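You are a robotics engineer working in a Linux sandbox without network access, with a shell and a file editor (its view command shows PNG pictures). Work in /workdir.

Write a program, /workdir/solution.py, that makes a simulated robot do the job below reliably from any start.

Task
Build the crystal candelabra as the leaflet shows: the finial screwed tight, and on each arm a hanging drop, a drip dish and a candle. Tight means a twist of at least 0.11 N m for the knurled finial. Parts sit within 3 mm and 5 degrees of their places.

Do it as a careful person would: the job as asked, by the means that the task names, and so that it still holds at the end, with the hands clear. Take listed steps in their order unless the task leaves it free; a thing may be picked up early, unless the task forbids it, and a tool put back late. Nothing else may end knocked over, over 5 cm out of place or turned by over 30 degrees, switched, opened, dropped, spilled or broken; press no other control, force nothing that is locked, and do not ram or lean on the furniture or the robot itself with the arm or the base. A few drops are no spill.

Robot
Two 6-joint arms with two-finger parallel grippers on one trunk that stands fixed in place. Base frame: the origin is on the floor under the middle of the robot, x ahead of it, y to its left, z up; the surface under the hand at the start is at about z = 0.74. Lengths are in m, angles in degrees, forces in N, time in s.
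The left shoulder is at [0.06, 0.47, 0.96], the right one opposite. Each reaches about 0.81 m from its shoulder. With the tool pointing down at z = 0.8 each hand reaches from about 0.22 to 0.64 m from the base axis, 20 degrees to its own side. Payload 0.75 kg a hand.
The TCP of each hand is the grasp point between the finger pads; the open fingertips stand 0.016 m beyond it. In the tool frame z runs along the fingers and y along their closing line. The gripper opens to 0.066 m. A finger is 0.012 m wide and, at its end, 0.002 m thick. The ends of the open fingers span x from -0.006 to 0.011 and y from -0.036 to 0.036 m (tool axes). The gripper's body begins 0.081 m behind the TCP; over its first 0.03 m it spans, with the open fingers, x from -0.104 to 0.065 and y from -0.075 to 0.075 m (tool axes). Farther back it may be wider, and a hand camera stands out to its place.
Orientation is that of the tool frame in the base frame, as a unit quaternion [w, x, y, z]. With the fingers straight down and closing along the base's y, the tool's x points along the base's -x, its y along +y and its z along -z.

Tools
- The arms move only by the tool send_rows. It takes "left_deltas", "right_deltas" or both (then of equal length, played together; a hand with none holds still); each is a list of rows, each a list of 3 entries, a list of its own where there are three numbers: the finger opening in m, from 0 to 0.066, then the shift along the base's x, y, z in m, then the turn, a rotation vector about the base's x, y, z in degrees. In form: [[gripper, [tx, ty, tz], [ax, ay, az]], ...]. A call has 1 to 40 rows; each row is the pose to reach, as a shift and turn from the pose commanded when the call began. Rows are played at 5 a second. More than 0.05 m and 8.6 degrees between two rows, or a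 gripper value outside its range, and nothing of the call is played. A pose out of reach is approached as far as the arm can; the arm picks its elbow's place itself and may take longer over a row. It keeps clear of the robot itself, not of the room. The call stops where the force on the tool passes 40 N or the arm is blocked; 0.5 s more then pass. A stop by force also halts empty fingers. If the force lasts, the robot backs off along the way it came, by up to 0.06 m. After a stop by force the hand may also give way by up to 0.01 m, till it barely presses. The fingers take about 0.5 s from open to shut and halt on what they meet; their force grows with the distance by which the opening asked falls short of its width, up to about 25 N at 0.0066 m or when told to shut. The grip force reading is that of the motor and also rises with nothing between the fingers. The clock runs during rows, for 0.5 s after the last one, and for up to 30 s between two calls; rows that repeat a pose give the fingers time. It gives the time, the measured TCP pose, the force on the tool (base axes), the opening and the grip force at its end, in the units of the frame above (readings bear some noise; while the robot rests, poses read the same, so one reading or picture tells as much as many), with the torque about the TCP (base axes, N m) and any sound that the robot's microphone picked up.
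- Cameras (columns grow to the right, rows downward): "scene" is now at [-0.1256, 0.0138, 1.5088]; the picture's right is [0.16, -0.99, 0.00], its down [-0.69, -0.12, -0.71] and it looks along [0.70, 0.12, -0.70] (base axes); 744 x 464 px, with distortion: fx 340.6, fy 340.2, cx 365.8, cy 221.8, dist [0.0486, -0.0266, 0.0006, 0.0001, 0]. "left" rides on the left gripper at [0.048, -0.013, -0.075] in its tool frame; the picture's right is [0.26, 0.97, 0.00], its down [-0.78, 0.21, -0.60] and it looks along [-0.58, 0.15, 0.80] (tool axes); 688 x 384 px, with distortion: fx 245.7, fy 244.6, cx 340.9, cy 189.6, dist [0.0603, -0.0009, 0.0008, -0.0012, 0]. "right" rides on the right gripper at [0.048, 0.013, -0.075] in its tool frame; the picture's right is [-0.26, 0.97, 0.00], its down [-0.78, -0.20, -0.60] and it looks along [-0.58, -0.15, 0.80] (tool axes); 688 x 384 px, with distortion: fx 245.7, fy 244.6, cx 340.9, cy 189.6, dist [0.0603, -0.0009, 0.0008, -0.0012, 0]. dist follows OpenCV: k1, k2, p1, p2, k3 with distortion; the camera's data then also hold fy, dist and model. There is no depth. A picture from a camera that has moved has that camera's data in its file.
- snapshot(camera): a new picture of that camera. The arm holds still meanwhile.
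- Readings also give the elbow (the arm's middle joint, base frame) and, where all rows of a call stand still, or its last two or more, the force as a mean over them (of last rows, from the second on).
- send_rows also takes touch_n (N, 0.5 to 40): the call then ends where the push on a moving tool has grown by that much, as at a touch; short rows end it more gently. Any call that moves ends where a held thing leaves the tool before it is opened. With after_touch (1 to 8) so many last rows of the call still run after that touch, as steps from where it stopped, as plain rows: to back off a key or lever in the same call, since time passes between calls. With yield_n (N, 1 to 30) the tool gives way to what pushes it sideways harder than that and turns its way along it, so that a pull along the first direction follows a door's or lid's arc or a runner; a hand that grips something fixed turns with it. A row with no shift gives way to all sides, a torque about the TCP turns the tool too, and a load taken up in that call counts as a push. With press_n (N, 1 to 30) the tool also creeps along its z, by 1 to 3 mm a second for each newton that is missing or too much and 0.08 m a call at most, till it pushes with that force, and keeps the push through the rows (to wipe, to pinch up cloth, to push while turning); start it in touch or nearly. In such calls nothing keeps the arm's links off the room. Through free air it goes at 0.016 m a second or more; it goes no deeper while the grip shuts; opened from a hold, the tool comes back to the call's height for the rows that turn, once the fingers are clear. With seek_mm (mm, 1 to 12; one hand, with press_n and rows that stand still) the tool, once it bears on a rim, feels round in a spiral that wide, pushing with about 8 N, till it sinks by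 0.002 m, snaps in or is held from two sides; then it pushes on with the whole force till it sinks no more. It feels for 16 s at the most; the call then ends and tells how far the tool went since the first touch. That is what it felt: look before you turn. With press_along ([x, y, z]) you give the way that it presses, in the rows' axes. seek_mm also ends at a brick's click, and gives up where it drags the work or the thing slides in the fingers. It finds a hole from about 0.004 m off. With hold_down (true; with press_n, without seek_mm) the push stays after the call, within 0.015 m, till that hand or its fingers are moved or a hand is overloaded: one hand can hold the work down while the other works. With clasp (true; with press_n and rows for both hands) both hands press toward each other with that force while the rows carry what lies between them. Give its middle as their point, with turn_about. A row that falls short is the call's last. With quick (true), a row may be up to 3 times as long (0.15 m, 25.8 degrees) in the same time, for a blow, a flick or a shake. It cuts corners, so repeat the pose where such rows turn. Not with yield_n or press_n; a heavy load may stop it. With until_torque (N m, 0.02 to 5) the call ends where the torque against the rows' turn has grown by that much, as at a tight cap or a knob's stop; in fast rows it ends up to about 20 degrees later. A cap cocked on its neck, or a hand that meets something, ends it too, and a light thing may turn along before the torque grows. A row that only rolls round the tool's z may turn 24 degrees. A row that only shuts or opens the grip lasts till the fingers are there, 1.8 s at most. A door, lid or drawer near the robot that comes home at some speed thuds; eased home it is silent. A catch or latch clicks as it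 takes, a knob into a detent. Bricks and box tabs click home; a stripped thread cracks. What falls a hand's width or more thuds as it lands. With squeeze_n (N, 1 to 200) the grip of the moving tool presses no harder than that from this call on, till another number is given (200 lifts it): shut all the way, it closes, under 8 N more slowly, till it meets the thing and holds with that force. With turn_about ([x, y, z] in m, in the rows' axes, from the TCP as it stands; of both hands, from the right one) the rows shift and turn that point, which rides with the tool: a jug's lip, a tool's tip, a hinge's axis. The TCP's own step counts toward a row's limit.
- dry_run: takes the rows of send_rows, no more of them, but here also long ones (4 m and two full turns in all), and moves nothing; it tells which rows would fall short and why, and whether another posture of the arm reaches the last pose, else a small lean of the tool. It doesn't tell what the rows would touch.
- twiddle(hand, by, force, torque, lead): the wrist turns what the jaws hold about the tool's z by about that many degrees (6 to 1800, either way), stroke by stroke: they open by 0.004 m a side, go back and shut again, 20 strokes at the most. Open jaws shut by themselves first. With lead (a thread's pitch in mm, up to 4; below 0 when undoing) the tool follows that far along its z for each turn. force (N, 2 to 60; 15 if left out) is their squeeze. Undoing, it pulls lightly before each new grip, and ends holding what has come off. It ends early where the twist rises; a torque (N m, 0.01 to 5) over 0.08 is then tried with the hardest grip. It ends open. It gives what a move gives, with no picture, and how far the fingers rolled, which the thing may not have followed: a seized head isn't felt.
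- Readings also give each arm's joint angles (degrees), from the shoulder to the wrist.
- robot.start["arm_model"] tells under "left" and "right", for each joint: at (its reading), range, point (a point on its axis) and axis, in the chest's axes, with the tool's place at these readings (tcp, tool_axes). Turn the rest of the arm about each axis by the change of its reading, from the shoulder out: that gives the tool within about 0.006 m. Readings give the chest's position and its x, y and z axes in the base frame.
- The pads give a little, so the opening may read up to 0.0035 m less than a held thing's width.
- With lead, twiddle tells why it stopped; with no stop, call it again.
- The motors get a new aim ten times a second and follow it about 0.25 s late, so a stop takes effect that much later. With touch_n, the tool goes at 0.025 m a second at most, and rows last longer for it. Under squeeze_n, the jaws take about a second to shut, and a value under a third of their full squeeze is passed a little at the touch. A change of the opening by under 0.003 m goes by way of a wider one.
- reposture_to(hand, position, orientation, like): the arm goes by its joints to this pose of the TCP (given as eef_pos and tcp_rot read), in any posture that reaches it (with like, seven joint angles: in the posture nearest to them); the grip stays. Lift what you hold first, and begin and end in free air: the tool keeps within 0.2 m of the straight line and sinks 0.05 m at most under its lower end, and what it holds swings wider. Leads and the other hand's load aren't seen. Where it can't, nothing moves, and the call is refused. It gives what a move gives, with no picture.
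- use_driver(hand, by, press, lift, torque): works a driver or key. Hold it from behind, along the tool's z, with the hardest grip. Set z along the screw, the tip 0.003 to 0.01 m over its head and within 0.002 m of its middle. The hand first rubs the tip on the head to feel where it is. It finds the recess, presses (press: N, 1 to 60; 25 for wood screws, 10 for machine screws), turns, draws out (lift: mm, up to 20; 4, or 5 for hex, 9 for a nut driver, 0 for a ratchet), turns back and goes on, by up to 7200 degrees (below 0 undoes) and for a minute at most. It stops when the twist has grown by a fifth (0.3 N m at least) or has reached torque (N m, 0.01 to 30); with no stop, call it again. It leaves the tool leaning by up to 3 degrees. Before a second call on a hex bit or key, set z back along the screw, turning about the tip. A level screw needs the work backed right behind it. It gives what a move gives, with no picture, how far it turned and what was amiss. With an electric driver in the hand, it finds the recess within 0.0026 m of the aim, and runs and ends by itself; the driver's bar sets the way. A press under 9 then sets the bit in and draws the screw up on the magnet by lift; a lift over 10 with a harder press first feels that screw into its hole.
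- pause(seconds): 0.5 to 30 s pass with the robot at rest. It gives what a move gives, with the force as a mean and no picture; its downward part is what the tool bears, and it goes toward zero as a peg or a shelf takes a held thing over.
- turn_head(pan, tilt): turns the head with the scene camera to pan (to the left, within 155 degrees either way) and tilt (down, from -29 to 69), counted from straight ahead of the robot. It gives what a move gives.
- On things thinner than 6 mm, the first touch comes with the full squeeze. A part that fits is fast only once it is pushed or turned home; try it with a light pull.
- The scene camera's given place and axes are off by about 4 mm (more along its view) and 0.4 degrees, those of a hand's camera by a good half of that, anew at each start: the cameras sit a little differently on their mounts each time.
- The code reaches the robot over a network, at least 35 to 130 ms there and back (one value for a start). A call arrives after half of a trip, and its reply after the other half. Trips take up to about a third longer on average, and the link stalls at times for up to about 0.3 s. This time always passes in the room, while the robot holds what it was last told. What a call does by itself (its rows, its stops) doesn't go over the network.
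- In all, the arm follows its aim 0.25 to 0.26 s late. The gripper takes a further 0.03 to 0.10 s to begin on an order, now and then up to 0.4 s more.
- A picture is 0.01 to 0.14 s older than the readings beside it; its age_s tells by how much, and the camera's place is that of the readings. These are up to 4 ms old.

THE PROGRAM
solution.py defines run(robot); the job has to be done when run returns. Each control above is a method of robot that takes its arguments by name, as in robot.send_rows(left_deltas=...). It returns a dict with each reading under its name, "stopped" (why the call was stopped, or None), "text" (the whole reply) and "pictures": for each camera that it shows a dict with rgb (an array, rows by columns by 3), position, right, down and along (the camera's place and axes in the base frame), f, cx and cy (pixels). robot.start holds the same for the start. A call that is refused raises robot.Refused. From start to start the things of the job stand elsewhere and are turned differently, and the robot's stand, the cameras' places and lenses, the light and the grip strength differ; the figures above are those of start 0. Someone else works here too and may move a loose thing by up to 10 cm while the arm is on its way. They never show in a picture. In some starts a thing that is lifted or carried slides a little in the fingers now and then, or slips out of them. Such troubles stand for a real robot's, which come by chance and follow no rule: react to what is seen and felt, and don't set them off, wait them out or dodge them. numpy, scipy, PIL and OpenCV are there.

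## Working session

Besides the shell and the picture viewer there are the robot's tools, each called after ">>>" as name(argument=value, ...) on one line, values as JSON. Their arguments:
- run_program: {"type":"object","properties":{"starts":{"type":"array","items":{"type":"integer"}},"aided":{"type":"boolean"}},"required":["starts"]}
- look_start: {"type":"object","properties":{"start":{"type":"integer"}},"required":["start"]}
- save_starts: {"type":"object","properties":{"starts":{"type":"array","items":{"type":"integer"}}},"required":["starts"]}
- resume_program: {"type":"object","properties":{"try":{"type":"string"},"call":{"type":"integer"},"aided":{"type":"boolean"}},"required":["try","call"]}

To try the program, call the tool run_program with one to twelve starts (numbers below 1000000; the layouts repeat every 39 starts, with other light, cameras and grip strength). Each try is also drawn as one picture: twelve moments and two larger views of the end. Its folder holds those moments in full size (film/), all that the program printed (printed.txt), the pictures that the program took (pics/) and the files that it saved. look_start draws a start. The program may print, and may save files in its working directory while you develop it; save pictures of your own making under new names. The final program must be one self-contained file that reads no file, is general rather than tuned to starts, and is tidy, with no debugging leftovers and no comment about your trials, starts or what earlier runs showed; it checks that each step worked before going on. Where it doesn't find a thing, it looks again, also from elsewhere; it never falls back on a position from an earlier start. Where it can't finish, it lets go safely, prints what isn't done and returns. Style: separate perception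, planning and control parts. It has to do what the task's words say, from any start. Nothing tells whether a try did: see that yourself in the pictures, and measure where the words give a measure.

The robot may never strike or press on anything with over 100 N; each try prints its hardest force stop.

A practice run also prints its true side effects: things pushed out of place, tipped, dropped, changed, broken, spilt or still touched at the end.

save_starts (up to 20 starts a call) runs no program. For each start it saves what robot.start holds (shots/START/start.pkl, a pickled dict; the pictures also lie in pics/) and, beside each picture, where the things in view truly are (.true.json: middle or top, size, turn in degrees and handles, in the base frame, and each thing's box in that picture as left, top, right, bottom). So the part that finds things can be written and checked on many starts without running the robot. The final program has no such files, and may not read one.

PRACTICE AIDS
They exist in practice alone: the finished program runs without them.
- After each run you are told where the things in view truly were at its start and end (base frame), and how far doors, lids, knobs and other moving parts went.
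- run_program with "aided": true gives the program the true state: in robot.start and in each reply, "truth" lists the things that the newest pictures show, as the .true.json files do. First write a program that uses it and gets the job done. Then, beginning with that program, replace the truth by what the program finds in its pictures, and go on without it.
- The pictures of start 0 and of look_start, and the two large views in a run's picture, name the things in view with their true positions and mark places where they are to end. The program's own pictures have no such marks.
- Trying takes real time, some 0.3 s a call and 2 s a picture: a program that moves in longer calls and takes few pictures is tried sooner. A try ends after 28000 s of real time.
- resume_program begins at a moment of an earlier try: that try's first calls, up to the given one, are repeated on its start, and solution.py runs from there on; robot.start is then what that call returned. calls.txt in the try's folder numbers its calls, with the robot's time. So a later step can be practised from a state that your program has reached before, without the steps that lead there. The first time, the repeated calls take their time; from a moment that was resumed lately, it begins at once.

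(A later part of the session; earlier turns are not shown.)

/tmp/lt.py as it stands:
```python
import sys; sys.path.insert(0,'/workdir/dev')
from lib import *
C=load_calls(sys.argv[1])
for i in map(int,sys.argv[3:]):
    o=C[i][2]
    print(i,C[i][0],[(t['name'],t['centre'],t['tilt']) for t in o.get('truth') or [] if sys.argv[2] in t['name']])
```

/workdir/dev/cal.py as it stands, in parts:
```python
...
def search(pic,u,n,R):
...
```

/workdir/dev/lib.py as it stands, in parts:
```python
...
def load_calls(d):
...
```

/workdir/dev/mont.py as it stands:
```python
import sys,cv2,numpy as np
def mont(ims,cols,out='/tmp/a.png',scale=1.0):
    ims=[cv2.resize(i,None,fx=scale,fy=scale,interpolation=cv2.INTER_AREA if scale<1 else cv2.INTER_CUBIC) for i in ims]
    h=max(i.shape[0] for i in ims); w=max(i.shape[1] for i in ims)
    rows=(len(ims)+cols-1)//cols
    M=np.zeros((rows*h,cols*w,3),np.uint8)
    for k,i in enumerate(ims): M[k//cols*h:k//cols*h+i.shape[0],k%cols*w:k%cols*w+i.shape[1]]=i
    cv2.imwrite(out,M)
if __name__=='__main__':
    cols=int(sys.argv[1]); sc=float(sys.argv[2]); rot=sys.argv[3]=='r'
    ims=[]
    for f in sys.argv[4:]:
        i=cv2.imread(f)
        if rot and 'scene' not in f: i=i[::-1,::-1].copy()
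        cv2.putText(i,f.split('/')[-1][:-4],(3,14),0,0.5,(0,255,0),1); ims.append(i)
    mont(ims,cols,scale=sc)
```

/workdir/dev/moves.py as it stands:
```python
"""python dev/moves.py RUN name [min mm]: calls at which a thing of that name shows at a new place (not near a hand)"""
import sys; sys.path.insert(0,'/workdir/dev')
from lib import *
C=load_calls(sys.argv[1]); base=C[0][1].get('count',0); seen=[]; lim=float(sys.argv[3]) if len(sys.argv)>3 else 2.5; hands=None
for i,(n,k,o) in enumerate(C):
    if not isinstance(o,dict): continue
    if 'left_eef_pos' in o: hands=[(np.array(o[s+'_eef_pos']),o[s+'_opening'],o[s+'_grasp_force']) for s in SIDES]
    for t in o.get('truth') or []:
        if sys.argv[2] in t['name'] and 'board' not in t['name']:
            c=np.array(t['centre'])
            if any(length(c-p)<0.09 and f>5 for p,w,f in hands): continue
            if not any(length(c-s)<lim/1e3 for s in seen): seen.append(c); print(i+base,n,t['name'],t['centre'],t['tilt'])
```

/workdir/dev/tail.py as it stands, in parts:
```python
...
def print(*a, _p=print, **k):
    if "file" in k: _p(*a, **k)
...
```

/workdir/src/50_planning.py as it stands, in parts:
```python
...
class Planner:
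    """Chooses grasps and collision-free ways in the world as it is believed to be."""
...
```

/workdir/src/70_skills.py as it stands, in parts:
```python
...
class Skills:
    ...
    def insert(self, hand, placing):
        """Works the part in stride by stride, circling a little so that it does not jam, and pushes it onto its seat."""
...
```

```bash
cd /workdir
cat src/40_finding.py
```

```text
# ======================================================================================================================
# Perception: finding things
# ======================================================================================================================

LAYERS = TABLE + CELL * np.arange(0.5, 42)


def find_boards(view):
    """The two blue boards, as (kind, frame); the one with more blocks in the right places is the candle board."""
    warmth = view.picture.warmth
    blue = ramp(np.percentile(warmth, 1) - warmth, -0.2, -0.1)
    plan = view.from_above(blue, BOARD_TOP) > 0.5
    count, labels, stats, _ = cv2.connectedComponentsWithStats(ndimage.binary_opening(plan, iterations=2).astype(np.uint8))
    frames = []
    for label in 1 + np.argsort(-stats[1:, cv2.CC_STAT_AREA])[:2]:
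        corners = cv2.boxPoints(cv2.minAreaRect(np.argwhere(labels == label).astype(np.float32))) * CELL + PLAN_CORNER
        short, long = sorted([corners[1] - corners[0], corners[2] - corners[1]], key=length)
        if abs(length(short) - 0.24) < 0.05 and abs(length(long) - 0.32) < 0.06:
            frames.append(pose((*corners.mean(0), TABLE), about(Z, wrapped(heading(long), 180) - 90)))
    if len(frames) < 2:
        return []
    blocks = np.array([holder[:3, 3] + 0.015 * Z for kind in (DROP, CANDLE) for holder in HOLDERS[kind]])
    frames.sort(key=lambda frame: sample(blue, view.pixels(apply(frame, blocks))[None]).mean())
    return list(zip((CANDLE_BOARD, ARM_BOARD), frames))


def find_leaflet(view):
    """The frame at the middle of the leaflet's lower edge, with z up the card: where paper meets the table."""
    grid = lambda ys, zs: np.array(list(itertools.product([0], ys, zs)))
    across, lean = np.linspace(-0.95, 0.95, 16) * LEAFLET_HALF, about(Y, LEAFLET_LEAN)
    face = grid(across, [0.006, 0.016, 0.03]) @ lean.T
    around = np.r_[grid(across, [0.006, 0.016]) @ about(Y, -90).T,
                   grid(np.array([-1.15, -1.06, 1.06, 1.15]) * LEAFLET_HALF, [0.01, 0.03, 0.05]) @ lean.T]
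    places = np.array(list(itertools.product(np.arange(0.5, 0.86, 0.008), np.arange(-0.25, 0.36, 0.02), [TABLE])))
    frames = pose(places[:, None], turns_about(2, np.arange(-18, 19, 3))).reshape(-1, 4, 4)
    warmth = view.picture.warmth
    wood = np.percentile(view.from_above(warmth, TABLE)[100:200, 150:350], 70)
    paper = ramp(wood - warmth, 0.04, 0.16) * ramp(warmth, -0.15, -0.05) * (1 - view.picture.cues[SHADE])
    on, off = (sample(paper, view.pixels(apply(frames, points))).mean(1) for points in (face, around))
    return frames[np.argmax(on - off)] @ pose(turn=lean)


def find_stand(view):
    """The place on the table where the stand's outline matches best."""
    steps = np.array(list(itertools.product(*[np.arange(-0.05, 0.05, 0.004)] * 2, [0])))
    options = []
    for x, y in itertools.product(np.arange(0.3, 0.71, 0.1), np.arange(-0.4, 0.51, 0.1)):
        line = view.outline(STAND.mesh, pose((x, y, TABLE)))
        if len(line) > 30:
            places = steps + (x, y, TABLE)
            scores = view.likeness(line, view.pixels(places[:, None] + line.points)) / len(line)
            options.append((scores.max(), places[scores.argmax()]))
    return pose(max(options, key=lambda option: option[0])[1])


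def socket_turn(views, stand):
    """By how much the stand must be turned for its sockets to lie on the dark spots of the hub, and how dark they are."""
    turns = np.arange(-60, 60, 2.0)
    spots = np.concatenate([apply(socket, np.outer([-0.003, 0, 0.003], X)) for socket in SOCKETS])
    points = apply(stand.frame @ pose(turn=turns_about(2, turns)), spots)
    darkness = np.zeros(len(turns))
    for view in views:
        pixels = view.pixels(points)
        depths = apply(view.to_camera, points)[..., 2]
        seen = view.picture.shows(pixels) & ~view.hidden(pixels.reshape(-1, 2), depths.ravel(), np.zeros((0, 3, 3)),
                                                         stand).reshape(depths.shape)
        if seen.mean() > 0.5:
            light = sample(view.picture.lab[..., 0], pixels)
            darkness += (seen * (1 - light / np.median(light[seen]))).mean(1)
    return turns[darkness.argmax()], darkness.max()


def arms_turn(view, stand, arms):
    """By how much the stand must be turned for the arms on it to match the picture."""
    def score(turn):
        frames = [stand.frame @ pose(turn=about(Z, turn)) @ arm.local for arm in arms]
        lines = [view.outline(ARM.mesh, frame, arm) for frame, arm in zip(frames, arms)]
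        return sum(view.likeness(line, line.pixels[None])[0] for line in lines if len(line))
    half = 60 if len(arms) == 3 else 180
    return max(np.arange(-half, half, 2.0), key=score)


@dataclass
class Verdict:
    weight: float  # above zero if the part may well be there, and the higher the more edges it explains
    merit: float  # from 0 to 1
    fit: Fit


class Search:
    """Finds loose parts: colours in several pictures vote for cells over the table, and edges decide on the poses."""

    def __init__(self, world, pictures, without=()):
        self.world, self.views = world, [world.view(picture, without) for picture in pictures]
        self.free = [view.picture.valid.astype(np.uint8) for view in self.views]
        for view, free in zip(self.views, self.free):
            pixels = np.moveaxis(np.indices(free.shape)[::-1], 0, -1)
            free[view.picture.rays(pixels) @ view.frame[2, :3] > 0] = 0
            for screen in view.screens.values():
                self.explain(free, *screen)
            for ball in view.balls[view.balls[:, 2] > 0.02]:
                cv2.circle(free, view.picture.project(ball[:3]).astype(int).tolist(),
                           int(view.picture.focal[0] * ball[3] / ball[2]), 0, -1)

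    @staticmethod
    def explain(free, facets, materials):
        """Takes the pixels of a known thing out of the vote; parts may lie on the boards."""
        for corners in np.rint(np.clip(facets[materials != BLUE, :, :2], -3e4, 3e4)).astype(np.int32):
            cv2.fillConvexPoly(free, corners, 0)

    def votes(self, material):
        """For each cell, from -1 to 1, how well the pictures agree that it holds an unknown thing of this material."""
        total = np.zeros((len(LAYERS),) + PLAN_SHAPE + (2,), np.float32)
        for view, free in zip(self.views, self.free):
            cue = view.picture.likely(material)
            image = np.dstack([2 * cue - 1, np.ones_like(cue)]) * cv2.erode(free, np.ones((3, 3), np.uint8))[..., None]
            for layer, height in zip(total, LAYERS):
                layer += view.from_above(image, height)
        return total[..., 0] / (total[..., 1] + 1.2)

    def spots(self, votes, most=8):
        """The middles of the densest clusters of votes."""
        cells = np.pad(np.maximum(votes - 0.15, 0), [(0, -size % 3) for size in votes.shape])
        density = ndimage.gaussian_filter(cells.reshape(-1, 3, cells.shape[1] // 3, 3, cells.shape[2] // 3, 3).mean((1, 3, 5)), 0.7)
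        peaks = np.argwhere((density == ndimage.maximum_filter(density, 3)) & (density > 0.012))
        peaks = peaks[np.argsort(-density[tuple(peaks.T)])]
        places = np.roll(3 * peaks + 1, -1, axis=1) * CELL + (*PLAN_CORNER, LAYERS[0])
        return places[self.world.near_the_work(places)][:most]

    def rested(self, kind, frames):
        """Round parts come to lie on what is under them."""
        points = apply(frames, kind.shell)
        return shifted(frames, np.multiply.outer((self.world.floor(points) - points[..., 2]).max(-1), Z)) if kind.round else frames

    def lookalikes(self, kind, frame):
        """Other ways round in which a round part may lie where it seems to be: end for end, and upright."""
        turns = np.array([frame[:3, :3] @ about(X, 180), np.eye(3)])
        frames = pose(apply(frame, kind.mesh.middle) - turns @ kind.mesh.middle, turns)
        return [frames[0], self.rested(kind, frames[1])] if kind.round else []

    def proposals(self, kind):
        """Poses that put the part's body into the votes, the best first."""
        votes = self.votes(kind.material)
        spots, core, random = self.spots(votes), kind.core, np.random.default_rng(0)
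        if not len(spots):
            return []

        def score(frames):
            points = apply(frames, core)
            cells = np.rint((points - (*PLAN_CORNER, LAYERS[0])) / CELL).astype(int)
            cells = np.clip(np.roll(cells, 1, axis=-1), 0, np.array(votes.shape) - 1)
            return np.where(points[..., 2] < TABLE - 0.002, -1, votes[tuple(np.moveaxis(cells, -1, 0))]).mean(-1)

        turns = kind.resting_turns
        thickest = core[(np.linalg.norm(core - core[:, None], axis=-1) < 0.016).sum(1).argmax()]
        frames = self.rested(kind, pose(spots[:, None] - turns @ thickest, turns).reshape(-1, 4, 4))
        frames = distinct(kind, frames[np.argsort(-score(frames))[:400]], 0.012, 40)
        for size in np.geomspace(1, 0.2, 10):
            steps = random.normal(size=(len(frames), 30, 6)) * size * np.r_[[0.005] * 3, kind.wobble]
            steps[:, 0] = 0
            spins = Rotation.from_rotvec(steps[..., 3:].reshape(-1, 3)).as_matrix().reshape(len(frames), -1, 3, 3)
            turns = spins @ frames[:, None, :3, :3]
            middles = apply(frames, kind.mesh.middle[None])
            trials = self.rested(kind, pose(middles + steps[..., :3] - turns @ kind.mesh.middle, turns))
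            frames = trials[np.arange(len(frames)), score(trials).argmax(1)]
        scores = score(frames)
        order = np.argsort(-scores)
        return list(distinct(kind, frames[order[scores[order] > -0.15]], 0.012, 10))

    def verdict(self, kind, guess, spread):
        """The fit from this guess in the nearest views, and how good it is."""
        middle = apply(guess, kind.mesh.middle)
        views = sorted(self.views, key=lambda view: length(view.frame[:3, 3] - middle) - view.picture.shows(view.pixels(middle)))
        fit = fit_model(kind, guess, spread, views[:5])
        if fit is None:
            return Verdict(-1, 0, None)
        points = apply(fit.frame, kind.shell)
        afloat = ramp(abs((points[:, 2] - self.world.floor(points)).min()), 0.003, 0.008)
        odd = afloat + kind.round * (fit.frame[2, 2] < -0.7)
        merit = fit.support * fit.colour ** 0.7 * fit.points / (fit.points + 5) * 0.85 ** odd
        return Verdict((merit - 0.4) * fit.points ** 0.3, merit, fit)

    def ranked(self, kind, guesses):
        verdicts = [self.verdict(kind, guess, spread_of(2.5, 0.15 / kind.mesh.radius)) for guess in guesses]
        return sorted([verdict for verdict in verdicts if verdict.weight > 0], key=lambda verdict: -verdict.weight)

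    def move(self, body, fit):
        base = np.eye(4) if body.parent is None else body.parent.frame
        self.world.place(body, inverse(base) @ fit.frame, spread_of(0.01, 0.01))
        self.world.loosen(body, spread_of(2.5, 0.06 / body.kind.mesh.radius) + 4 * np.linalg.inv(
            fit.information + np.linalg.inv(spread_of(5, 5))))

    def accept(self, kind, fit, sure=False):
        if self.world.missing(kind) and not self.world.crowded(kind, fit.frame):
            body = self.world.add(kind, fit.frame, np.eye(6))
            body.sure = sure
            self.move(body, fit)
            for view, free in zip(self.views, self.free):
                if view.may_show(kind.mesh, fit.frame):
                    view.screens[body] = view.facets(kind.mesh, fit.frame)
                    self.explain(free, *view.screens[body])

    def in_holders(self, kind):
        for board in self.world.all(ARM_BOARD if kind is ARM else CANDLE_BOARD):
            for holder in HOLDERS[kind]:
                verdict = self.verdict(kind, board.frame @ holder, spread_of([2, 2, 1], 2))
                if verdict.merit > 0.4:
                    self.accept(kind, verdict.fit, True)

    def anywhere(self, kind, enough):
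        """Takes the fits that explain the most edges first, and tries again with what is left."""
        wanted = None
        while 0 < self.world.missing(kind) != wanted:
            wanted = self.world.missing(kind)
            verdicts = self.ranked(kind, self.proposals(kind))
            verdicts += self.ranked(kind, [frame for verdict in verdicts[:4] for frame in self.lookalikes(kind, verdict.fit.frame)])
            for verdict in sorted(verdicts, key=lambda verdict: -verdict.weight):
                if verdict.merit > enough:
                    self.accept(kind, verdict.fit)

    def reconsider(self, body, guesses):
        """Moves a known part to a better fit, if one of the guesses leads to one; tells whether it fits anywhere."""
        verdicts = self.ranked(body.kind, [body.frame, *guesses])
        if verdicts and len(distinct(body.kind, np.array([body.frame, verdicts[0].fit.frame]), 0.006, 2)) == 2:
            self.move(body, verdicts[0].fit)
        if verdicts:
            body.misses = 0
        return bool(verdicts)

    def reconsider_loose(self, body):
        near = [frame for frame in self.proposals(body.kind) if length(apply(frame, body.kind.mesh.middle) - body.middle) < 0.03]
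        return self.reconsider(body, near + self.lookalikes(body.kind, body.frame))

    def unexplained(self):
        """Spots that have the colour of a missing part."""
        materials = {kind.material for kind in PARTS if self.world.missing(kind)}
        return [spot for material in sorted(materials) for spot in self.spots(self.votes(material), 3)]

    def run(self, enough):
        for kind in HOLDERS:
            if self.world.missing(kind):
                self.in_holders(kind)
        for kind in (ARM, COLUMN, DISH, FINIAL, DROP, CANDLE):
            self.anywhere(kind, enough)


def distinct(kind, frames, apart, most):
    """The frames, without those that put the part much where an earlier one does."""
    marks = apply(frames, kind.mesh.middle + kind.mesh.radius * (np.array([Z, -Z]) if kind.round else np.r_[np.eye(3), [-X]]))
    chosen, free = [], np.ones(len(frames), bool)
    while free.any() and len(chosen) < most:
        chosen.append(free.argmax())
        free &= np.linalg.norm(marks - marks[chosen[-1]], axis=-1).max(1) > apart
    return frames[chosen]
```

```bash
cd /workdir; export OMP_NUM_THREADS=1 OPENBLAS_NUM_THREADS=1; cat > /tmp/sl.py <<'E'
import sys,re; sys.path.insert(0,'/workdir/dev')
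from lib import *
for r in sorted(glob.glob('/workdir/runs/023*')):
    r=r.split('/')[-1]; L=open(f'/workdir/runs/{r}/log.txt').read().splitlines(); C=load_calls(r)
    st=lambda i:[(t['centre'][:2],t['yaw']) for t in C[i][2]['truth'] if 'stand' in t['name']]
    for k,l in enumerate(L):
        if '> slide_stand' in l:
            a=int(l[1:].split(']')[0]); e=[x for x in L[k:] if 'stand at' in x][0]; b=int(e[1:].split(']')[0])
            g=[x for x in L[:k] if 'stand at' in x][-1].split('goal')[1]
            print(r,a,b,st(a),'->',st(b),'goal',g)
    print(r,'find_stand_again',sum('> find_stand_again' in l for l in L))
E
python /tmp/sl.py
```

```text
023_start14 find_stand_again 0
023_start19 find_stand_again 0
023_start25 24 41 [([0.448, 0.062], -8.0)] -> [([0.446, 0.063], -7.0)] goal  [375.9, 90.7]
023_start25 41 59 [([0.446, 0.063], -7.0)] -> [([0.413, 0.081], -9.0)] goal  [374.6, 91.4]
023_start25 find_stand_again 0
023_start3 find_stand_again 0
023_start39 25 42 [([0.368, -0.024], 82.0)] -> [([0.388, -0.052], 81.0)] goal  [384.2, -55.5]
023_start39 find_stand_again 0
023_start51 find_stand_again 0
023_start56 41 58 [([0.483, 0.116], 118.0)] -> [([0.378, 0.093], 120.0)] goal  [368.8, 85.6]
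023_start56 find_stand_again 0
023_start59 25 46 [([0.46, -0.031], -89.0)] -> [([0.409, 0.091], -90.0)] goal  [412.4, 87.7]
023_start59 find_stand_again 7
023_start6 24 46 [([0.502, 0.117], -9.0)] -> [([0.397, 0.162], -7.0)] goal  [392.2, 161.7]
023_start6 find_stand_again 0
023_start61 find_stand_again 0
023_start68 52 76 [([0.488, 0.023], 139.0)] -> [([0.364, 0.11], 142.0)] goal  [369.2, 117.5]
023_start68 find_stand_again 0
023_start9 48 70 [([0.507, 0.104], -102.0)] -> [([0.394, 0.122], -105.0)] goal  [384.1, 119.1]
023_start9 find_stand_again 1
```

```bash
cd /workdir; cat > dev/ent.py <<'E'
"""python dev/ent.py RUNPREFIX: depths after each entering press, per put; and counts of calls"""
import sys,re,glob,collections
D=collections.defaultdict(list)
for r in sorted(glob.glob(f'/workdir/runs/{sys.argv[1]}*')):
    cur=None; pressed=False
    for l in open(r+'/log.txt'):
        if '> put' in l or '> mend' in l: cur=[]; kind=None; stage='enter'; pressed=False
        if cur is None: continue
        if '> insert' in l: cur.append('|')
        if '> hang' in l: cur.append('h')
        if 'press err' in l: pressed=True
        m=re.search(r'WATCH ([a-z]+)\d+ .*depth (\S+)',l)
        if m:
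            kind=m[1]
            if pressed: cur.append(str(round(float(m[2]))))
            pressed=False
        if ('> leave' in l or 'SETBACK' in l) and kind:
            D[kind].append(' '.join(cur)+('' if 'leave' in l else ' !'+r.split('start')[1])); cur=None
for k,v in D.items():
    if len(sys.argv)<3 or k in sys.argv[2:]: print(k, '; '.join(f'{s}' for s in v[:70]))
E
python dev/ent.py 023
```

```text
colu 6 | 116; 5 | 117; 3 | 116; 3 | 116; 6 | 116; 5 | 116; 5 | 117; 5 | 117; 4 | 116; 4 | 117; 5 | 116; 5 | 116
fini 4; 4; 3; 4; 4; 4; 4; 4; 1 4; 2; -10 !68;  !68; 4; 3
arm 5 | 13 20; 5 | 14 20; 7 | 12 20; 9 | 17 20; 6 0 3 6 | 17 21; 4 | 15 20; 5 | 16 20; 7 0 0 0 0 !25; 7 7 8 10 10 !25; -2 0 !25; -6 -6 -11 0 -5 !25; -7 !25; -4 -5 1 -12 2 !25; 0 -1 3 -4 -6 !25; -5 -5 6 !25; 3 0 0 7 8 !25; 2 8 12 1 !25; 6 | 19; 7 | 17 21; 5 | 16 21; 3 0 -1 0 3 !3; 4 4 | 18 22; 6 | 18 20; 7 | 18; 9 | 19; 1 5 | 12 21; 3 | 11 20; 9 | 20; 7 | 18 21; 5 | 15 20; 6 | 17 20; 6 | 19; 7 | 19; 4 | 12 21; 10 | 17 20; 6 | 12 21; 5 | 12 20; -1 11 | 20; 6 | 14 21; 4 | 12 20; 4 | 13 20; 6 | 18; 5 | 16 20; 4 | 12 20; 3 3 4 2 0 !9; 4 | 12 20; 7 | 15 20; 4 | 6 7 14 19
drop 4 | 16 h 16; 3 | 16 h 16; 2 | 16 h 16; 2 | 16 h 16; 5 | 16 h 16; 3 | 16 h 13 13 13; | 15 h 16; 3 | 16 h 16; 4 | 16 h 18; 2 2 | 16 h 15; 2 | 16 h 16; 3 | 16 h 16; 4 | 16 h 16 !3; 3 | 16 h 16; 4 | 16 h 16; 4 | 17 h 16; 2 4 | 16 h 15; 4 | 16 h 15; 3 | 16 h 16; 3 | 16 h 15;  !56; 0 0 0 1 1 !56; 0 0 0 0 0 !56; 0 1 0 1 0 !56; 0 -1 0 0 1 !56; 5 | 16 h 16; 0 0 0 0 0 !56; -1 -1 -1 0 0 !56; 0 0 0 0 0 !56; -1 0 0 0 0 !56; -1 0 0 0 0 !56; 0 -1 0 1 0 !56; -1 0 0 -1 0 !56; 0 0 1 0 1 !56; 0 0 0 0 0 !56; 0 0 -1 0 -1 !56; -1 0 0 1 0 !56; -1 0 -1 0 0 !56; -1 0 0 0 1 !56; -1 -1 1 0 1 !56; 0 -1 -1 -1 0 !56; 1 2 3 | 16 h 16; 0 0 1 1 2 !59; 2 | 14 h 15;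 1 0 2 1 1 !59; 1 0 1 1 2 !59; 1 1 0 0 1 !59; 1 1 1 0 1 !59; 0 0 0 0 1 !59; -1 0 0 0 0 !59; 0 0 0 0 1 !59; 0 0 0 1 0 !59; 0 0 0 0 1 !59; 1 0 0 0 0 !59; 0 0 0 1 0 !59; 0 0 0 0 0 !59; 0 1 0 0 1 !59; 0 0 1 1 1 !59; 0 0 0 0 2 !59; 0 0 1 0 1 !59; 2 | 16 h 16; 2 | 15 h 16 16 16; 6 | !6; 5 | 16 h 16; 2 | 16 h 16; 4 | 16 h 16; 1 2 -1 3 | 16 h 16; 1 2 2 | 16 h 16; 1 1 1 1 1 !68; 4 | 16 h 15
dish 3 | 26; 5 | 26; 5 | 26; 2 | 26; -1 5 | 26; 4 | 26; 4 | 26; 9 | 26; 5 | 26; 4 | 26; 3 | 26; 5 | 26; 2 6 | 25; 6 | 26; 5 | 26; 3 | 26; 9 | 26; 4 | 26; 5 | 26; 4 | 26; 6 | 26; 9 | 25; 3 | 26; 4 | 26; 3 | 26; 5 | 26
cand 4 | 12 25; 8 | 18 24; 5 | 17 18 18; 11 | 26; 5 | 17 22; 0 4 | 17 24; 2 | 17 25; 8 | 24; 2 | 13 24; 1 3 | 14 24; 2 | 13 23; 2 | 17 24; 8 | 24; 8 | 22; 2 | 13 24; 6 | 22; 5 | 20 23; 4 | 17 24; 5 | 21; 10 | 24; 9 | 24; 5 | 18 24; 1 10 | 24; 3 | 15 24
```

```bash
cd /workdir; f() { awk -F'[][]' -v a=$2 -v b=$3 '$2>=a && $2<=b' runs/023_start$1/log.txt | grep -v "look\|checkpoint" | cut -c1-150; echo; }; f 56 392 425; f 6 420 445; f 68 125 170
```

```text
[393]   slide err [-0.6, -0.6, 0.6] 0.2deg F [0.1, -1.3, 0.1]
[394]   grip 0.0 -> 13.7 24.8
[395]   slide err [-1.8, 0.5, -0.1] 0.4deg F [0.9, 1.1, -2.3]
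[396] > put right <right c2.5 w15 h0.0 lean32 tool32 at[0.503, 0.013, 0.892]> cpu95
[397]   witness 164 dist 0.17 way 94 own 107
[400]   WATCH drop14  offset [24.4, 0.5, 11.3] depth -9.0 tilt [0.8, -0.8, 0.0]
[401]   slide err [-2.0, -0.0, -1.7] 0.3deg F [11.0, 8.5, -0.8]
[403]   WATCH drop14  offset [17.1, -3.4, 4.0] depth -1.7 tilt [-0.3, -0.2, 0.0]
[404]   slide err [-0.0, -0.6, -3.1] 0.5deg F [2.4, 2.0, -2.8]
[404] SETBACK the right arm cannot reach along the line
[404] SETBACK the right arm cannot reach along the line
[404] SETBACK the right arm cannot reach along the line
[405] SETBACK the right arm cannot reach along the line
[405] SETBACK the right arm cannot reach along the line
[406] > pass_on right <left c1.9 w18 h0.0 lean75 tool53 at[0.45, 0.11, 0.923]>  cpu98
[410] > close_in left drop14 <left c1.9 w18 h0.0 lean75 tool53 at[0.45, 0.112, 0.926]> cpu99
[412]   slide err [0.7, 1.3, 0.9] 0.3deg F [-4.6, 1.6, -1.6]
[414]   slide err [0.6, -0.2, 0.1] 0.1deg F [3.0, -2.5, -1.5]
[415]   grip 0.0 -> 16.7 24.8
[417]   grip 31.7 -> 31.5 0.0
[418]   slide err [-0.9, -1.2, 1.2] 0.2deg F [-9.1, -7.2, -3.5]
[421] > put left <left c0.5 w18 h0.0 lean75 tool77 at[0.377, 0.248, 0.838]> cpu100
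[422]   witness 95 dist 0.22 way 106 own 136
[425]   WATCH drop14  offset [30.4, 0.4, 5.9] depth -15.0 tilt [0.4, 0.2, 0.0]

[421]   slide err [-1.3, 0.1, 0.4] 0.1deg F [1.4, 0.2, -1.1]
[422]   slide err [-1.1, 0.0, 0.1] 0.1deg F [-2.1, -0.4, 0.1]
[423]   grip 0.0 -> 13.4 33.0
[424]   slide err [-1.8, -0.1, -1.6] 0.3deg F [3.5, 0.9, -3.6]
[425] > put right <right c4.9 w15 h0.0 lean60 tool60 at[0.515, 0.061, 0.883]> cpu99
[426]   witness 178 dist 0.17 way 108 own 95
[430]   WATCH drop14  offset [27.7, 3.0, 7.3] depth -12.3 tilt [3.7, 0.4, 0.0]
[431]   slide err [0.6, -0.6, 1.5] 0.2deg F [2.6, 2.4, -1.8]
[433]   WATCH drop14  offset [19.9, 0.3, 8.2] depth -4.5 tilt [1.7, 0.6, 0.0]
[435]   press err [-6.1, 2.4, -2.3] 0.7deg F [-14.0, -11.7, 1.1]
[437]   WATCH drop14  offset [9.4, -1.4, 3.6] depth 6.0 tilt [-1.5, 0.1, 0.0]
[437] > insert right drop14 cpu101
[437] SETBACK the right arm cannot reach along the line
[438]   slide err [0.7, -0.3, 2.8] 0.3deg F [10.1, 7.4, -2.7]
[439]   slide err [-0.6, -1.0, 0.8] 0.1deg F [4.2, 3.9, -1.9]
[439] > put right <right c3.3 w15 h0.0 lean56 tool56 at[0.516, 0.062, 0.885]> cpu102
[442]   witness 180 dist 0.17 way 107 own 91

[126]   found fini24 [0.486, 0.475, 0.768] tilt82 s0.64 c0.68 n158
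[126]   reconsider fini24 True ['w0.33 m0.47 tilt82', 'w0.17 m0.44 tilt82']
[126] > take ['fini24']  cpu35
[128] > close_in left fini24 <left c2.3 w28 h0.0 lean75 tool7 at[0.49, 0.465, 0.773]> cpu37
[130]   slide err [-1.1, -0.3, -0.8] 0.3deg F [7.8, 2.1, -1.8]
[132]   slide err [0.3, -0.3, -0.9] 0.1deg F [0.8, -0.3, -1.1]
[133]   grip 0.0 -> 27.0 22.6
[134]   slide err [-0.1, -0.3, -0.0] 0.3deg F [-3.9, 0.6, -2.9]
[135] > put left <left c0.4 w28 h0.0 lean72 tool72 at[0.371, 0.123, 0.985]> cpu38
[137]   witness 314 dist 0.17 way 81 own 120
[141]   WATCH fini24  offset [5.9, 10.7, 11.7] depth -8.3 tilt [17.7, 5.5, 0.0]
[142]   slide err [4.4, 3.4, 2.3] 0.8deg F [-6.8, 5.9, -2.0]
[144]   WATCH fini24  offset [6.2, 7.1, 12.9] depth -9.5 tilt [13.9, -12.1, 0.0]
[145]   slide err [2.4, 1.5, 2.5] 0.7deg F [0.8, 0.4, 0.2]
[146]   press err [0.3, -0.8, 2.7] 0.6deg F [12.3, -7.3, -2.6]
[148]   WATCH fini24  offset [-2.8, -5.0, 13.4] depth -10.0 tilt [-5.0, 11.4, 0.0]
[149]   slide err [-0.5, -1.1, 5.4] 0.9deg F [2.4, -1.8, 0.4]
[151]   WATCH fini24  offset [1.6, 3.4, 14.1] depth -10.7 tilt [15.2, -7.4, 0.0]
[151] SETBACK the left arm cannot reach along the line
[152]   slide err [0.1, 0.3, 0.3] 0.5deg F [-0.5, -0.1, -3.1]
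[152] > put left <left c1.5 w28 h0.0 lean110 tool110 at[0.359, 0.118, 0.976]> cpu40
[157]   witness 257 dist 0.17 way 79 own 111
[160]   reconsider fini24 False []
[160]   WATCH fini24 MISSES offset [-1.0, 0.2, 17.6] depth -14.2 tilt [-0.3, -0.2, 0.0]
[161]   slide err [-0.9, -0.3, 6.8] 1.4deg F [2.2, -2.6, -2.1]
[163]   reconsider fini24 False []
[163]   WATCH fini24 MISSESMISSESMISSES offset [-0.9, -0.1, 14.3] depth -10.9 tilt [-0.9, -1.1, 0.0]
[164]   press err [-0.1, -0.1, 8.5] 1.2deg F [5.6, -6.1, -1.4]
[166]   reconsider fini24 False []
[166] SETBACK the finial does not show in the fingers
[167]   slide err [-0.2, 0.2, 1.2] 0.3deg F [0.1, 2.6, -0.5]
[167] > set_down left cpu48
```

```bash
cd /workdir; export OMP_NUM_THREADS=1 OPENBLAS_NUM_THREADS=1; grep -n "found fini\|examine\|reconsider fini\|checkpoint" runs/023_start68/log.txt | awk -F'[][]' '$2<=215' | cut -c1-170; python /tmp/lt.py 023_start68 finial 0 126 134 141 166 180; grep -h "reconsider" runs/023*/log.txt | grep -v "\[\]" | awk '{print $3, $6}' | sed 's/[0-9]* m/ /; s/,//' | sort | awk '{a[$1]=a[$1]" "$2} END{for(k in a) print k, a[k]}'
```

```text
32:[25]   found fini24 [0.344, 0.184, 0.765] tilt2 s0.94 c0.94 n87
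33:[25] checkpoint
35:[25] > examine fini24 cpu15
40:[32]   reconsider fini24 True ['w1.62 m0.79 tilt1', 'w1.41 m0.73 tilt1', 'w1.38 m0.73 tilt1', 'w0.24 m0.45 tilt104', 'w0.13 m0.43 tilt105', 'w0.08 m0.42 tilt179']
41:[32] checkpoint
53:[44] checkpoint
57:[47]   found fini24 [0.506, 0.453, 0.775] tilt68 s0.86 c0.71 n77
58:[47]   reconsider fini24 True ['w0.87 m0.64 tilt68', 'w0.56 m0.55 tilt63', 'w0.55 m0.55 tilt64', 'w0.37 m0.50 tilt56', 'w0.33 m0.50 tilt46', 'w0.31 m0.49 tilt40']
63:[52] checkpoint
84:[76] checkpoint
86:[76] checkpoint
87:[76] > examine colu20 cpu22
93:[82] checkpoint
110:[99] checkpoint
136:[119] checkpoint
137:[119] > examine fini24 cpu32
142:[126]   found fini24 [0.486, 0.475, 0.768] tilt82 s0.64 c0.68 n158
143:[126]   reconsider fini24 True ['w0.33 m0.47 tilt82', 'w0.17 m0.44 tilt82']
144:[126] checkpoint
154:[135] checkpoint
175:[152] checkpoint
180:[160]   reconsider fini24 False []
185:[163]   reconsider fini24 False []
190:[166]   reconsider fini24 False []
193:[167] checkpoint
197:[172]   reconsider fini24 False []
202:[177] checkpoint
209:[185]   found fini26 [0.494, 0.517, 0.78] tilt25 s0.82 c0.96 n105
210:[185] > examine fini26 cpu54
215:[191]   found fini26 [0.493, 0.525, 0.761] tilt116 s0.87 c0.84 n197
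216:[191]   reconsider fini26 True ['w1.70 m0.75 tilt116', 'w1.16 m0.64 tilt114', 'w1.10 m0.64 tilt72', 'w0.62 m0.53 tilt76', 'w0.46 m0.51 tilt15', 'w0.35 m0.48 tilt16']
217:[191] checkpoint
228:[200] checkpoint
0 start [('knurled finial', [0.345, 0.18, 0.765], 0)]
126 snapshot [('knurled finial', [0.499, 0.437, 0.767], 93)]
134 send_rows [('knurled finial', [0.5, 0.436, 0.818], 93)]
141 snapshot [('knurled finial', [0.374, 0.122, 0.978], 157)]
166 snapshot [('knurled finial', [0.35, 0.118, 0.977], 133)]
180 send_rows [('knurled finial', [0.495, 0.516, 0.757], 131)]
fini  0.47 0.63 0.64 0.71 0.71 0.72 0.74 0.75 0.75 0.79 0.79 0.81 0.82 0.83 0.84 0.84 0.84
dish  0.56 0.57 0.58 0.58 0.58 0.59 0.60 0.61 0.61 0.61 0.62 0.62 0.63 0.63 0.63 0.64 0.64 0.65 0.65 0.66 0.67 0.67 0.68 0.68 0.70 0.70 0.71 0.71 0.72 0.72 0.74 0.74 0.76
cand  0.86 0.88
arm  0.71 0.76 0.76 0.79 0.80 0.81 0.81 0.82 0.82 0.83 0.83 0.84 0.84 0.85 0.86 0.86 0.88
colu  0.75 0.76 0.77 0.77 0.78 0.80 0.81 0.84 0.85 0.87 0.93 0.95
drop  0.92 0.93
```

```bash
cd /workdir; sed -n 1,100p src/30_pictures.py; grep -n "observe(\|\.look(\|\.measure(\|made_out" src/*.py dev/dry.py dev/tail.py dev/replay.py; cat dev/dry.py; cat dev/ed.py
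```

```text
# ======================================================================================================================
# Perception: pictures and model edges
# ======================================================================================================================

CELL, PLAN_CORNER, PLAN_SHAPE = 0.003, np.array([0.12, -0.75]), (240, 540)  # the floor plan covers the arms' reach


def ramp(values, low, high):
    return np.clip((values - low) / (high - low), 0, 1).astype(np.float32)


def sample(image, places):
    places = np.asarray(places, np.float32)
    return cv2.remap(image, places[..., 0], places[..., 1], cv2.INTER_LINEAR, borderMode=cv2.BORDER_REPLICATE)


def given_frame(data):
    """The camera frame that comes with a picture."""
    u, _, v = np.linalg.svd(np.array([data["right"], data["down"], data["along"]], float).T)
    return pose(data["position"], u @ v)


class Picture:
    """An undistorted picture, its colour cues, and how the arms stood when it was taken."""

    def __init__(self, camera, data, postures):
        self.camera, self.postures = camera, postures
        self.focal, self.centre = np.array([data["f"], data["fy"]]), np.array([data["cx"], data["cy"]])
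        self.size = np.array(data["rgb"].shape[1::-1])
        matrix = np.array([[data["f"], 0, data["cx"]], [0, data["fy"], data["cy"]], [0, 0, 1]])
        source = cv2.initUndistortRectifyMap(matrix, np.array(data["dist"], float), None, matrix,
                                             tuple(self.size.tolist()), cv2.CV_32FC2)[0]
        self.rgb = cv2.remap(np.ascontiguousarray(data["rgb"]), source, None, cv2.INTER_CUBIC,
                             borderMode=cv2.BORDER_REPLICATE)
        self.valid = ((source > 3) & (source < self.size - 4)).all(-1)
        self.lab = cv2.cvtColor(self.rgb.astype(np.float32) / 255, cv2.COLOR_RGB2Lab) * np.float32([0.6, 1, 1])
        self.cues = self.colour_cues()
        self.slopes, self.made_out = {}, set()

    def colour_cues(self):
        """For some materials, how much each pixel looks like it, from 0 to 1."""
        smooth = cv2.GaussianBlur(self.rgb.astype(np.float32), (0, 0), 0.6)
        red, green, blue = np.moveaxis(np.log(smooth + 6), -1, 0)
        yellow = 2 * green - red - blue
        plain = self.valid & (np.abs(yellow - 0.07) < 0.12) & (smooth[..., 0] > 110) & (smooth[..., 0] < 250)
        yellow -= np.median(yellow[plain]) if plain.mean() > 0.02 else 0.07
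        lit, clipped = ramp(smooth.max(-1), 45, 75), ramp(smooth[..., 0], 246, 254)
        brass = ramp(yellow - 0.07 * clipped, 0.07, 0.2) * lit
        streak = ramp(cv2.morphologyEx(smooth[..., 1], cv2.MORPH_TOPHAT, np.ones((11, 11))), 15, 45) * ramp(red - blue, 0.03, 0.1)
        shine = np.maximum(streak, ramp(smooth[..., 1], 236, 250)) * (0.4 + 0.5 * cv2.dilate(brass, np.ones((9, 9))))
        return {BRASS: np.maximum(brass, shine),
                PINK: ramp(-yellow, 0.1, 0.25) * lit,
                SHADE: ramp(-smooth.max(-1), -130, -70)}

    @cached_property
    def warmth(self):
        """The log of red over blue: high on wood, low on wax and below zero on the boards."""
        smooth = cv2.GaussianBlur(self.rgb.astype(np.float32), (0, 0), 1.0)
        return np.log((smooth[..., 0] + 20) / (smooth[..., 2] + 20))

    def likely(self, material):
        """A cue to search by; wax is told from the wood around it."""
        if material != CREAM:
            return self.cues[material]
        wood = np.percentile(self.warmth[self.valid & (self.lab[..., 0] > 30)], 70)
        return ramp(wood - self.warmth, 0.06, 0.14) * ramp(self.warmth, -0.05, 0.03) * ramp(self.lab[..., 0], 30, 38)

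    def project(self, points):
        return points[..., :2] / np.maximum(points[..., 2:], 1e-3) * self.focal + self.centre

    def rays(self, pixels):
        return np.insert((pixels - self.centre) / self.focal, 2, 1, axis=-1)

    def shows(self, pixels):
        inside = ((pixels > 0) & (pixels < self.size - 1)).all(-1)
        column, row = np.moveaxis(np.where(inside[..., None], pixels + 0.5, 0).astype(int), -1, 0)
        return inside & self.valid[row, column]

    def slope_map(self, material):
        """Per pixel: the direction of any edge as a double angle, and the slope of the material's cue."""
        if material not in self.slopes:
            slope = lambda image, *way: cv2.Sobel(cv2.GaussianBlur(image, (0, 0), 1.0), -1, *way) / 8
            if material is None:
                gx, gy = slope(self.lab, 1, 0), slope(self.lab, 0, 1)
                xx, xy, yy = (gx * gx).sum(-1), (gx * gy).sum(-1), (gy * gy).sum(-1)
                layers = np.dstack([xx - yy, 2 * xy]) / (xx + yy + 2)[..., None]
            else:
                layers = 5 * np.dstack([slope(self.cues[material], 1, 0), slope(self.cues[material], 0, 1)])
            self.slopes[material] = cv2.GaussianBlur(layers * self.valid[..., None], (0, 0), 1.3)
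        return self.slopes[material]


@dataclass
class Outline:
    """Points on the edges that a model shows to a camera."""
    points: np.ndarray  # in the model's frame
    pixels: np.ndarray
    normals: np.ndarray  # in the picture, pointing away from the nearer face
src/30_pictures.py:40:        self.slopes, self.made_out = {}, set()
src/32_world.py:264:    def observe(self, picture, slacks={}):
src/32_world.py:270:            fit = self.measure(view, body, slacks.get(body, np.zeros((6, 6))))
src/32_world.py:272:                fit = self.measure(view, body, 12 * slacks[body])
src/32_world.py:275:                picture.made_out.add(body)
src/70_skills.py:97:        return self.world.observe(self.rig.picture(hand.side), slacks)
src/70_skills.py:101:        return self.world.observe(self.rig.picture("scene"))
src/70_skills.py:111:                pictures.append(self.look(hand, *loose))
src/70_skills.py:145:        self.world.observe(picture)
src/70_skills.py:204:                self.look(hand, body)
src/70_skills.py:248:        pictures = [self.look(each, pushed=pushed) for each in (hand, witness) if each is not None]
src/70_skills.py:249:        if body.misses and not any(body in picture.made_out for picture in pictures):
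src/70_skills.py:279:        self.look(hand, body)
src/70_skills.py:323:        pictures = [self.look(each, body) for each in (hand, placing.witness) if each is not None]
src/70_skills.py:324:        seat.done = any(body in picture.made_out for picture in pictures) and not body.misses and seat.filled
src/70_skills.py:407:            self.look(hand, finial)
src/70_skills.py:409:            self.look(hand, finial)
src/70_skills.py:490:        self.world.observe(picture)
dev/dry.py:52:    p=Pic(); p.made_out=set(w.bodies); return p
"""python dev/dry.py S1 S2 ... [-v]: kinematic smoke test (perfect perception, no physics) of the whole job"""
import sys; sys.path.insert(0,'/workdir/dev')
OFFLINE=True
from lib import all_truth,truth_frame as _tf,NAMES as _N
import glob,json
for _f in sorted(glob.glob('/workdir/src/[0-9]*.py'))+['/workdir/dev/tail.py']: exec(compile(open(_f).read(),_f,'exec'))
VERB='-v' in sys.argv
EV=[]
_L=LOG
def LOG(*a):
    if a[0] in ('>','SETBACK','  witness','  witness NONE','  no route'): EV.append(a)
    if VERB: _L(*a)
KN={k.name:k for k in (STAND,ARM_BOARD,CANDLE_BOARD)+PARTS}
def lead(side,joints,directions,weight): return directions*np.full(6,1e-4)
class R:
    count=0; last={}; truth={}
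def _init(rig,robot):
    rig.world=World({k:(parked(k),0.066) for k in SIDES}); rig.hands={}
    for side in SIDES:
        h=Hand.__new__(Hand); h.rig,h.side,h.limb=rig,side,rig.world.limbs[side]
        h.command,h.opening,h.grasp,h.width,h.troubles=h.limb.joints,WIDE_OPEN,None,0.0,0
        rig.hands[side]=h
        rig.world.mount_camera(side,pose((0.048,0.013*handedness(side),-0.075),np.array([[-0.26*handedness(side),0.97,0],[-0.78,-0.2*handedness(side),-0.6],[-0.58,-0.15*handedness(side),0.8]]).T))
Rig.__init__=_init
ROWS=[0]
def _play(h,commands,**o):
    REC.count+=1+len(commands)//41; ROWS[0]+=len(commands)
    F=forward(h.side,np.array([h.command]+list(commands)))
    for a,b in zip(F,F[1:]):
        d=difference(b,a); assert length(d[:3])<0.05 and np.degrees(length(d[3:]))<8.6,('row',d)
    h.command=h.limb.joints=commands[-1]
    if h.opening>0: h.limb.opening=h.opening
    elif h.limb.opening>WIDTH[0] and h.rig.world and not getattr(h,'shut',0): h.limb.opening=WIDTH[0]-0.001
    h.shut=h.opening==0
    if o.get('until_torque') and h.rig.world.all(FINIAL)[0].local[2,3]<0.2243: return 'torque'
Hand.play=_play
WIDTH=[0.02]
_ci=Skills.close_in
def ci(s,hand,body,choice):
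    WIDTH[0]=choice.grasp.width; _ci(s,hand,body,choice)
Skills.close_in=ci
def _press(h,tools,point,forces,_p=Hand.press):
    _p(h,tools,point,forces)
    entering=len(tools)==37
    h.command=h.limb.joints=h.limb.joints_for(shifted(tools[-1],unit(forces[-1])*0.0025*entering))[0]
Hand.press=_press
Hand.haul=lambda h,tool,force:h.play(between(h.side,h.command,h.limb.joints_for(tool)[0],0.007)) is not None
def _pic(rig,c): REC.count+=1
Rig.picture=_pic
class Pic: pass
def _obs(w,p,s={}):
    p=Pic(); p.made_out=set(w.bodies); return p
World.observe=_obs
class Search:
    def __init__(s,*a): pass
    def reconsider_loose(s,b): return True
Skills.find_turn=lambda s,stand,p:(s.cover(),setattr(stand,'misses',0))
def prepare(job,s):
    w=job.world
    for t in all_truth(s):
        if t['name'] in _N:
            k,F=_tf(t); w.add(KN[k.name],F,spread_of(1,1))
    up=[b for b in w.all(ARM) if angle_between(b.frame[:3,2],Z)<8 and b.frame[2,3]>0.78]
    if not w.all(ARM_BOARD):
        d=pickle.load(open(f'/workdir/shots/{s}/start.pkl','rb'))['pictures']['scene']
        B=find_boards(View(Picture('scene',d,{}),given_frame(d)))
        if B: w.add(ARM_BOARD,max([f for k,f in B],key=lambda f:f[1,3]),spread_of(1,1))
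    if not w.all(CANDLE_BOARD):
        c,d=w.all(CANDLE),w.all(DROP); yv=np.mean([b.middle for b in c],0)-np.mean([b.middle for b in d],0)
        R=about(Z,heading(yv)-90); p=np.mean([b.middle for b in c],0)-0.1*R[:,1]; w.add(CANDLE_BOARD,pose((p[0],p[1],TABLE),R),spread_of(1,1))
    if not w.all(ARM_BOARD):
        opts=[pose(b.frame[:3,3],about(Z,heading(b.frame[:3,0])))@inverse(pose(h[:3,3])) for b in up for h in HOLDERS[ARM]]
        F=min(opts,key=lambda F:abs(F[0,3]-w.all(CANDLE_BOARD)[0].frame[0,3])); F[2,3]=TABLE; w.add(ARM_BOARD,F,spread_of(1,1))
    for b in w.all(DISH):
        if 5<angle_between(b.frame[:3,2],Z)<60:
            Fs=[turned_about(b.frame,about(Z,a),b.middle) for a in range(0,360,5)]
            def pen(F):
                P=apply(F,DISH.surface[0][::20]); return np.maximum(w.floor(P)-P[:,2],0).sum()
            b.local=min(Fs,key=pen)
    for b in w.all(DROP,CANDLE): b.sure=True
    for side in SIDES: job.skills.room.cover(w.limbs[side].spheres(w.limbs[side].joints,0.066)[0])
    job.skills.cover(); job.skills.room.leaflet=pickle.load(open('/workdir/dev/leaflets.pkl','rb'))[s]
    return [k.name for k in PARTS+(ARM_BOARD,CANDLE_BOARD) if w.missing(k)]
def hunt(s,p): raise RuntimeError('hunt')
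Skills.hunt=hunt
import builtins
def dry(s):
    global REC
    REC=R(); EV.clear(); ROWS[0]=0; t0=time.process_time()
    for k in PARTS: k._c=getattr(k,'_c',k.count); k.count=k._c
    job=Job(None); miss=prepare(job,s)
    try:
        for k in PARTS:
            if job.world.missing(k): k.count-=job.world.missing(k)
        if ARM.count<3 or not COLUMN.count or not FINIAL.count: raise Setback('unknown parts')
        job.build(); job.wind_up()
        end='ok'
    except Exception as e: end=traceback.format_exc()[-700:] if not isinstance(e,Setback) else repr(e)
    n=lambda w:sum(e[1:2]==(w,) for e in EV)
    builtins.print(s,end,'missing',miss,'calls',REC.count,'rows',ROWS[0],'pass',n('pass_on'),'down',n('set_down'),'slide',n('slide_stand'),'nowit',sum(e[0]=='  witness NONE' for e in EV),'noroute',sum(e[0]=='  no route' for e in EV),'tight',sum('TIGHT' in str(e) for e in EV),'cpu%.0f'%(time.process_time()-t0),[e[1][:24] for e in EV if e[0]=='SETBACK'][:4],flush=True)
    return job
if __name__=='__main__':
    for s in [int(a) for a in sys.argv[1:] if a[0]!='-']: dry(s)
def edit(f,*pairs):
    f='/workdir/'+f; s=open(f).read()
    for a,b in pairs:
        if isinstance(a,tuple):
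            i=s.index(a[0]); j=s.index(a[1],i) if a[1] else len(s); s=s[:i]+b+s[j:]
        else:
            assert s.count(a)==1,(f,a,s.count(a)); s=s.replace(a,b)
    open(f,'w').write(s)
```

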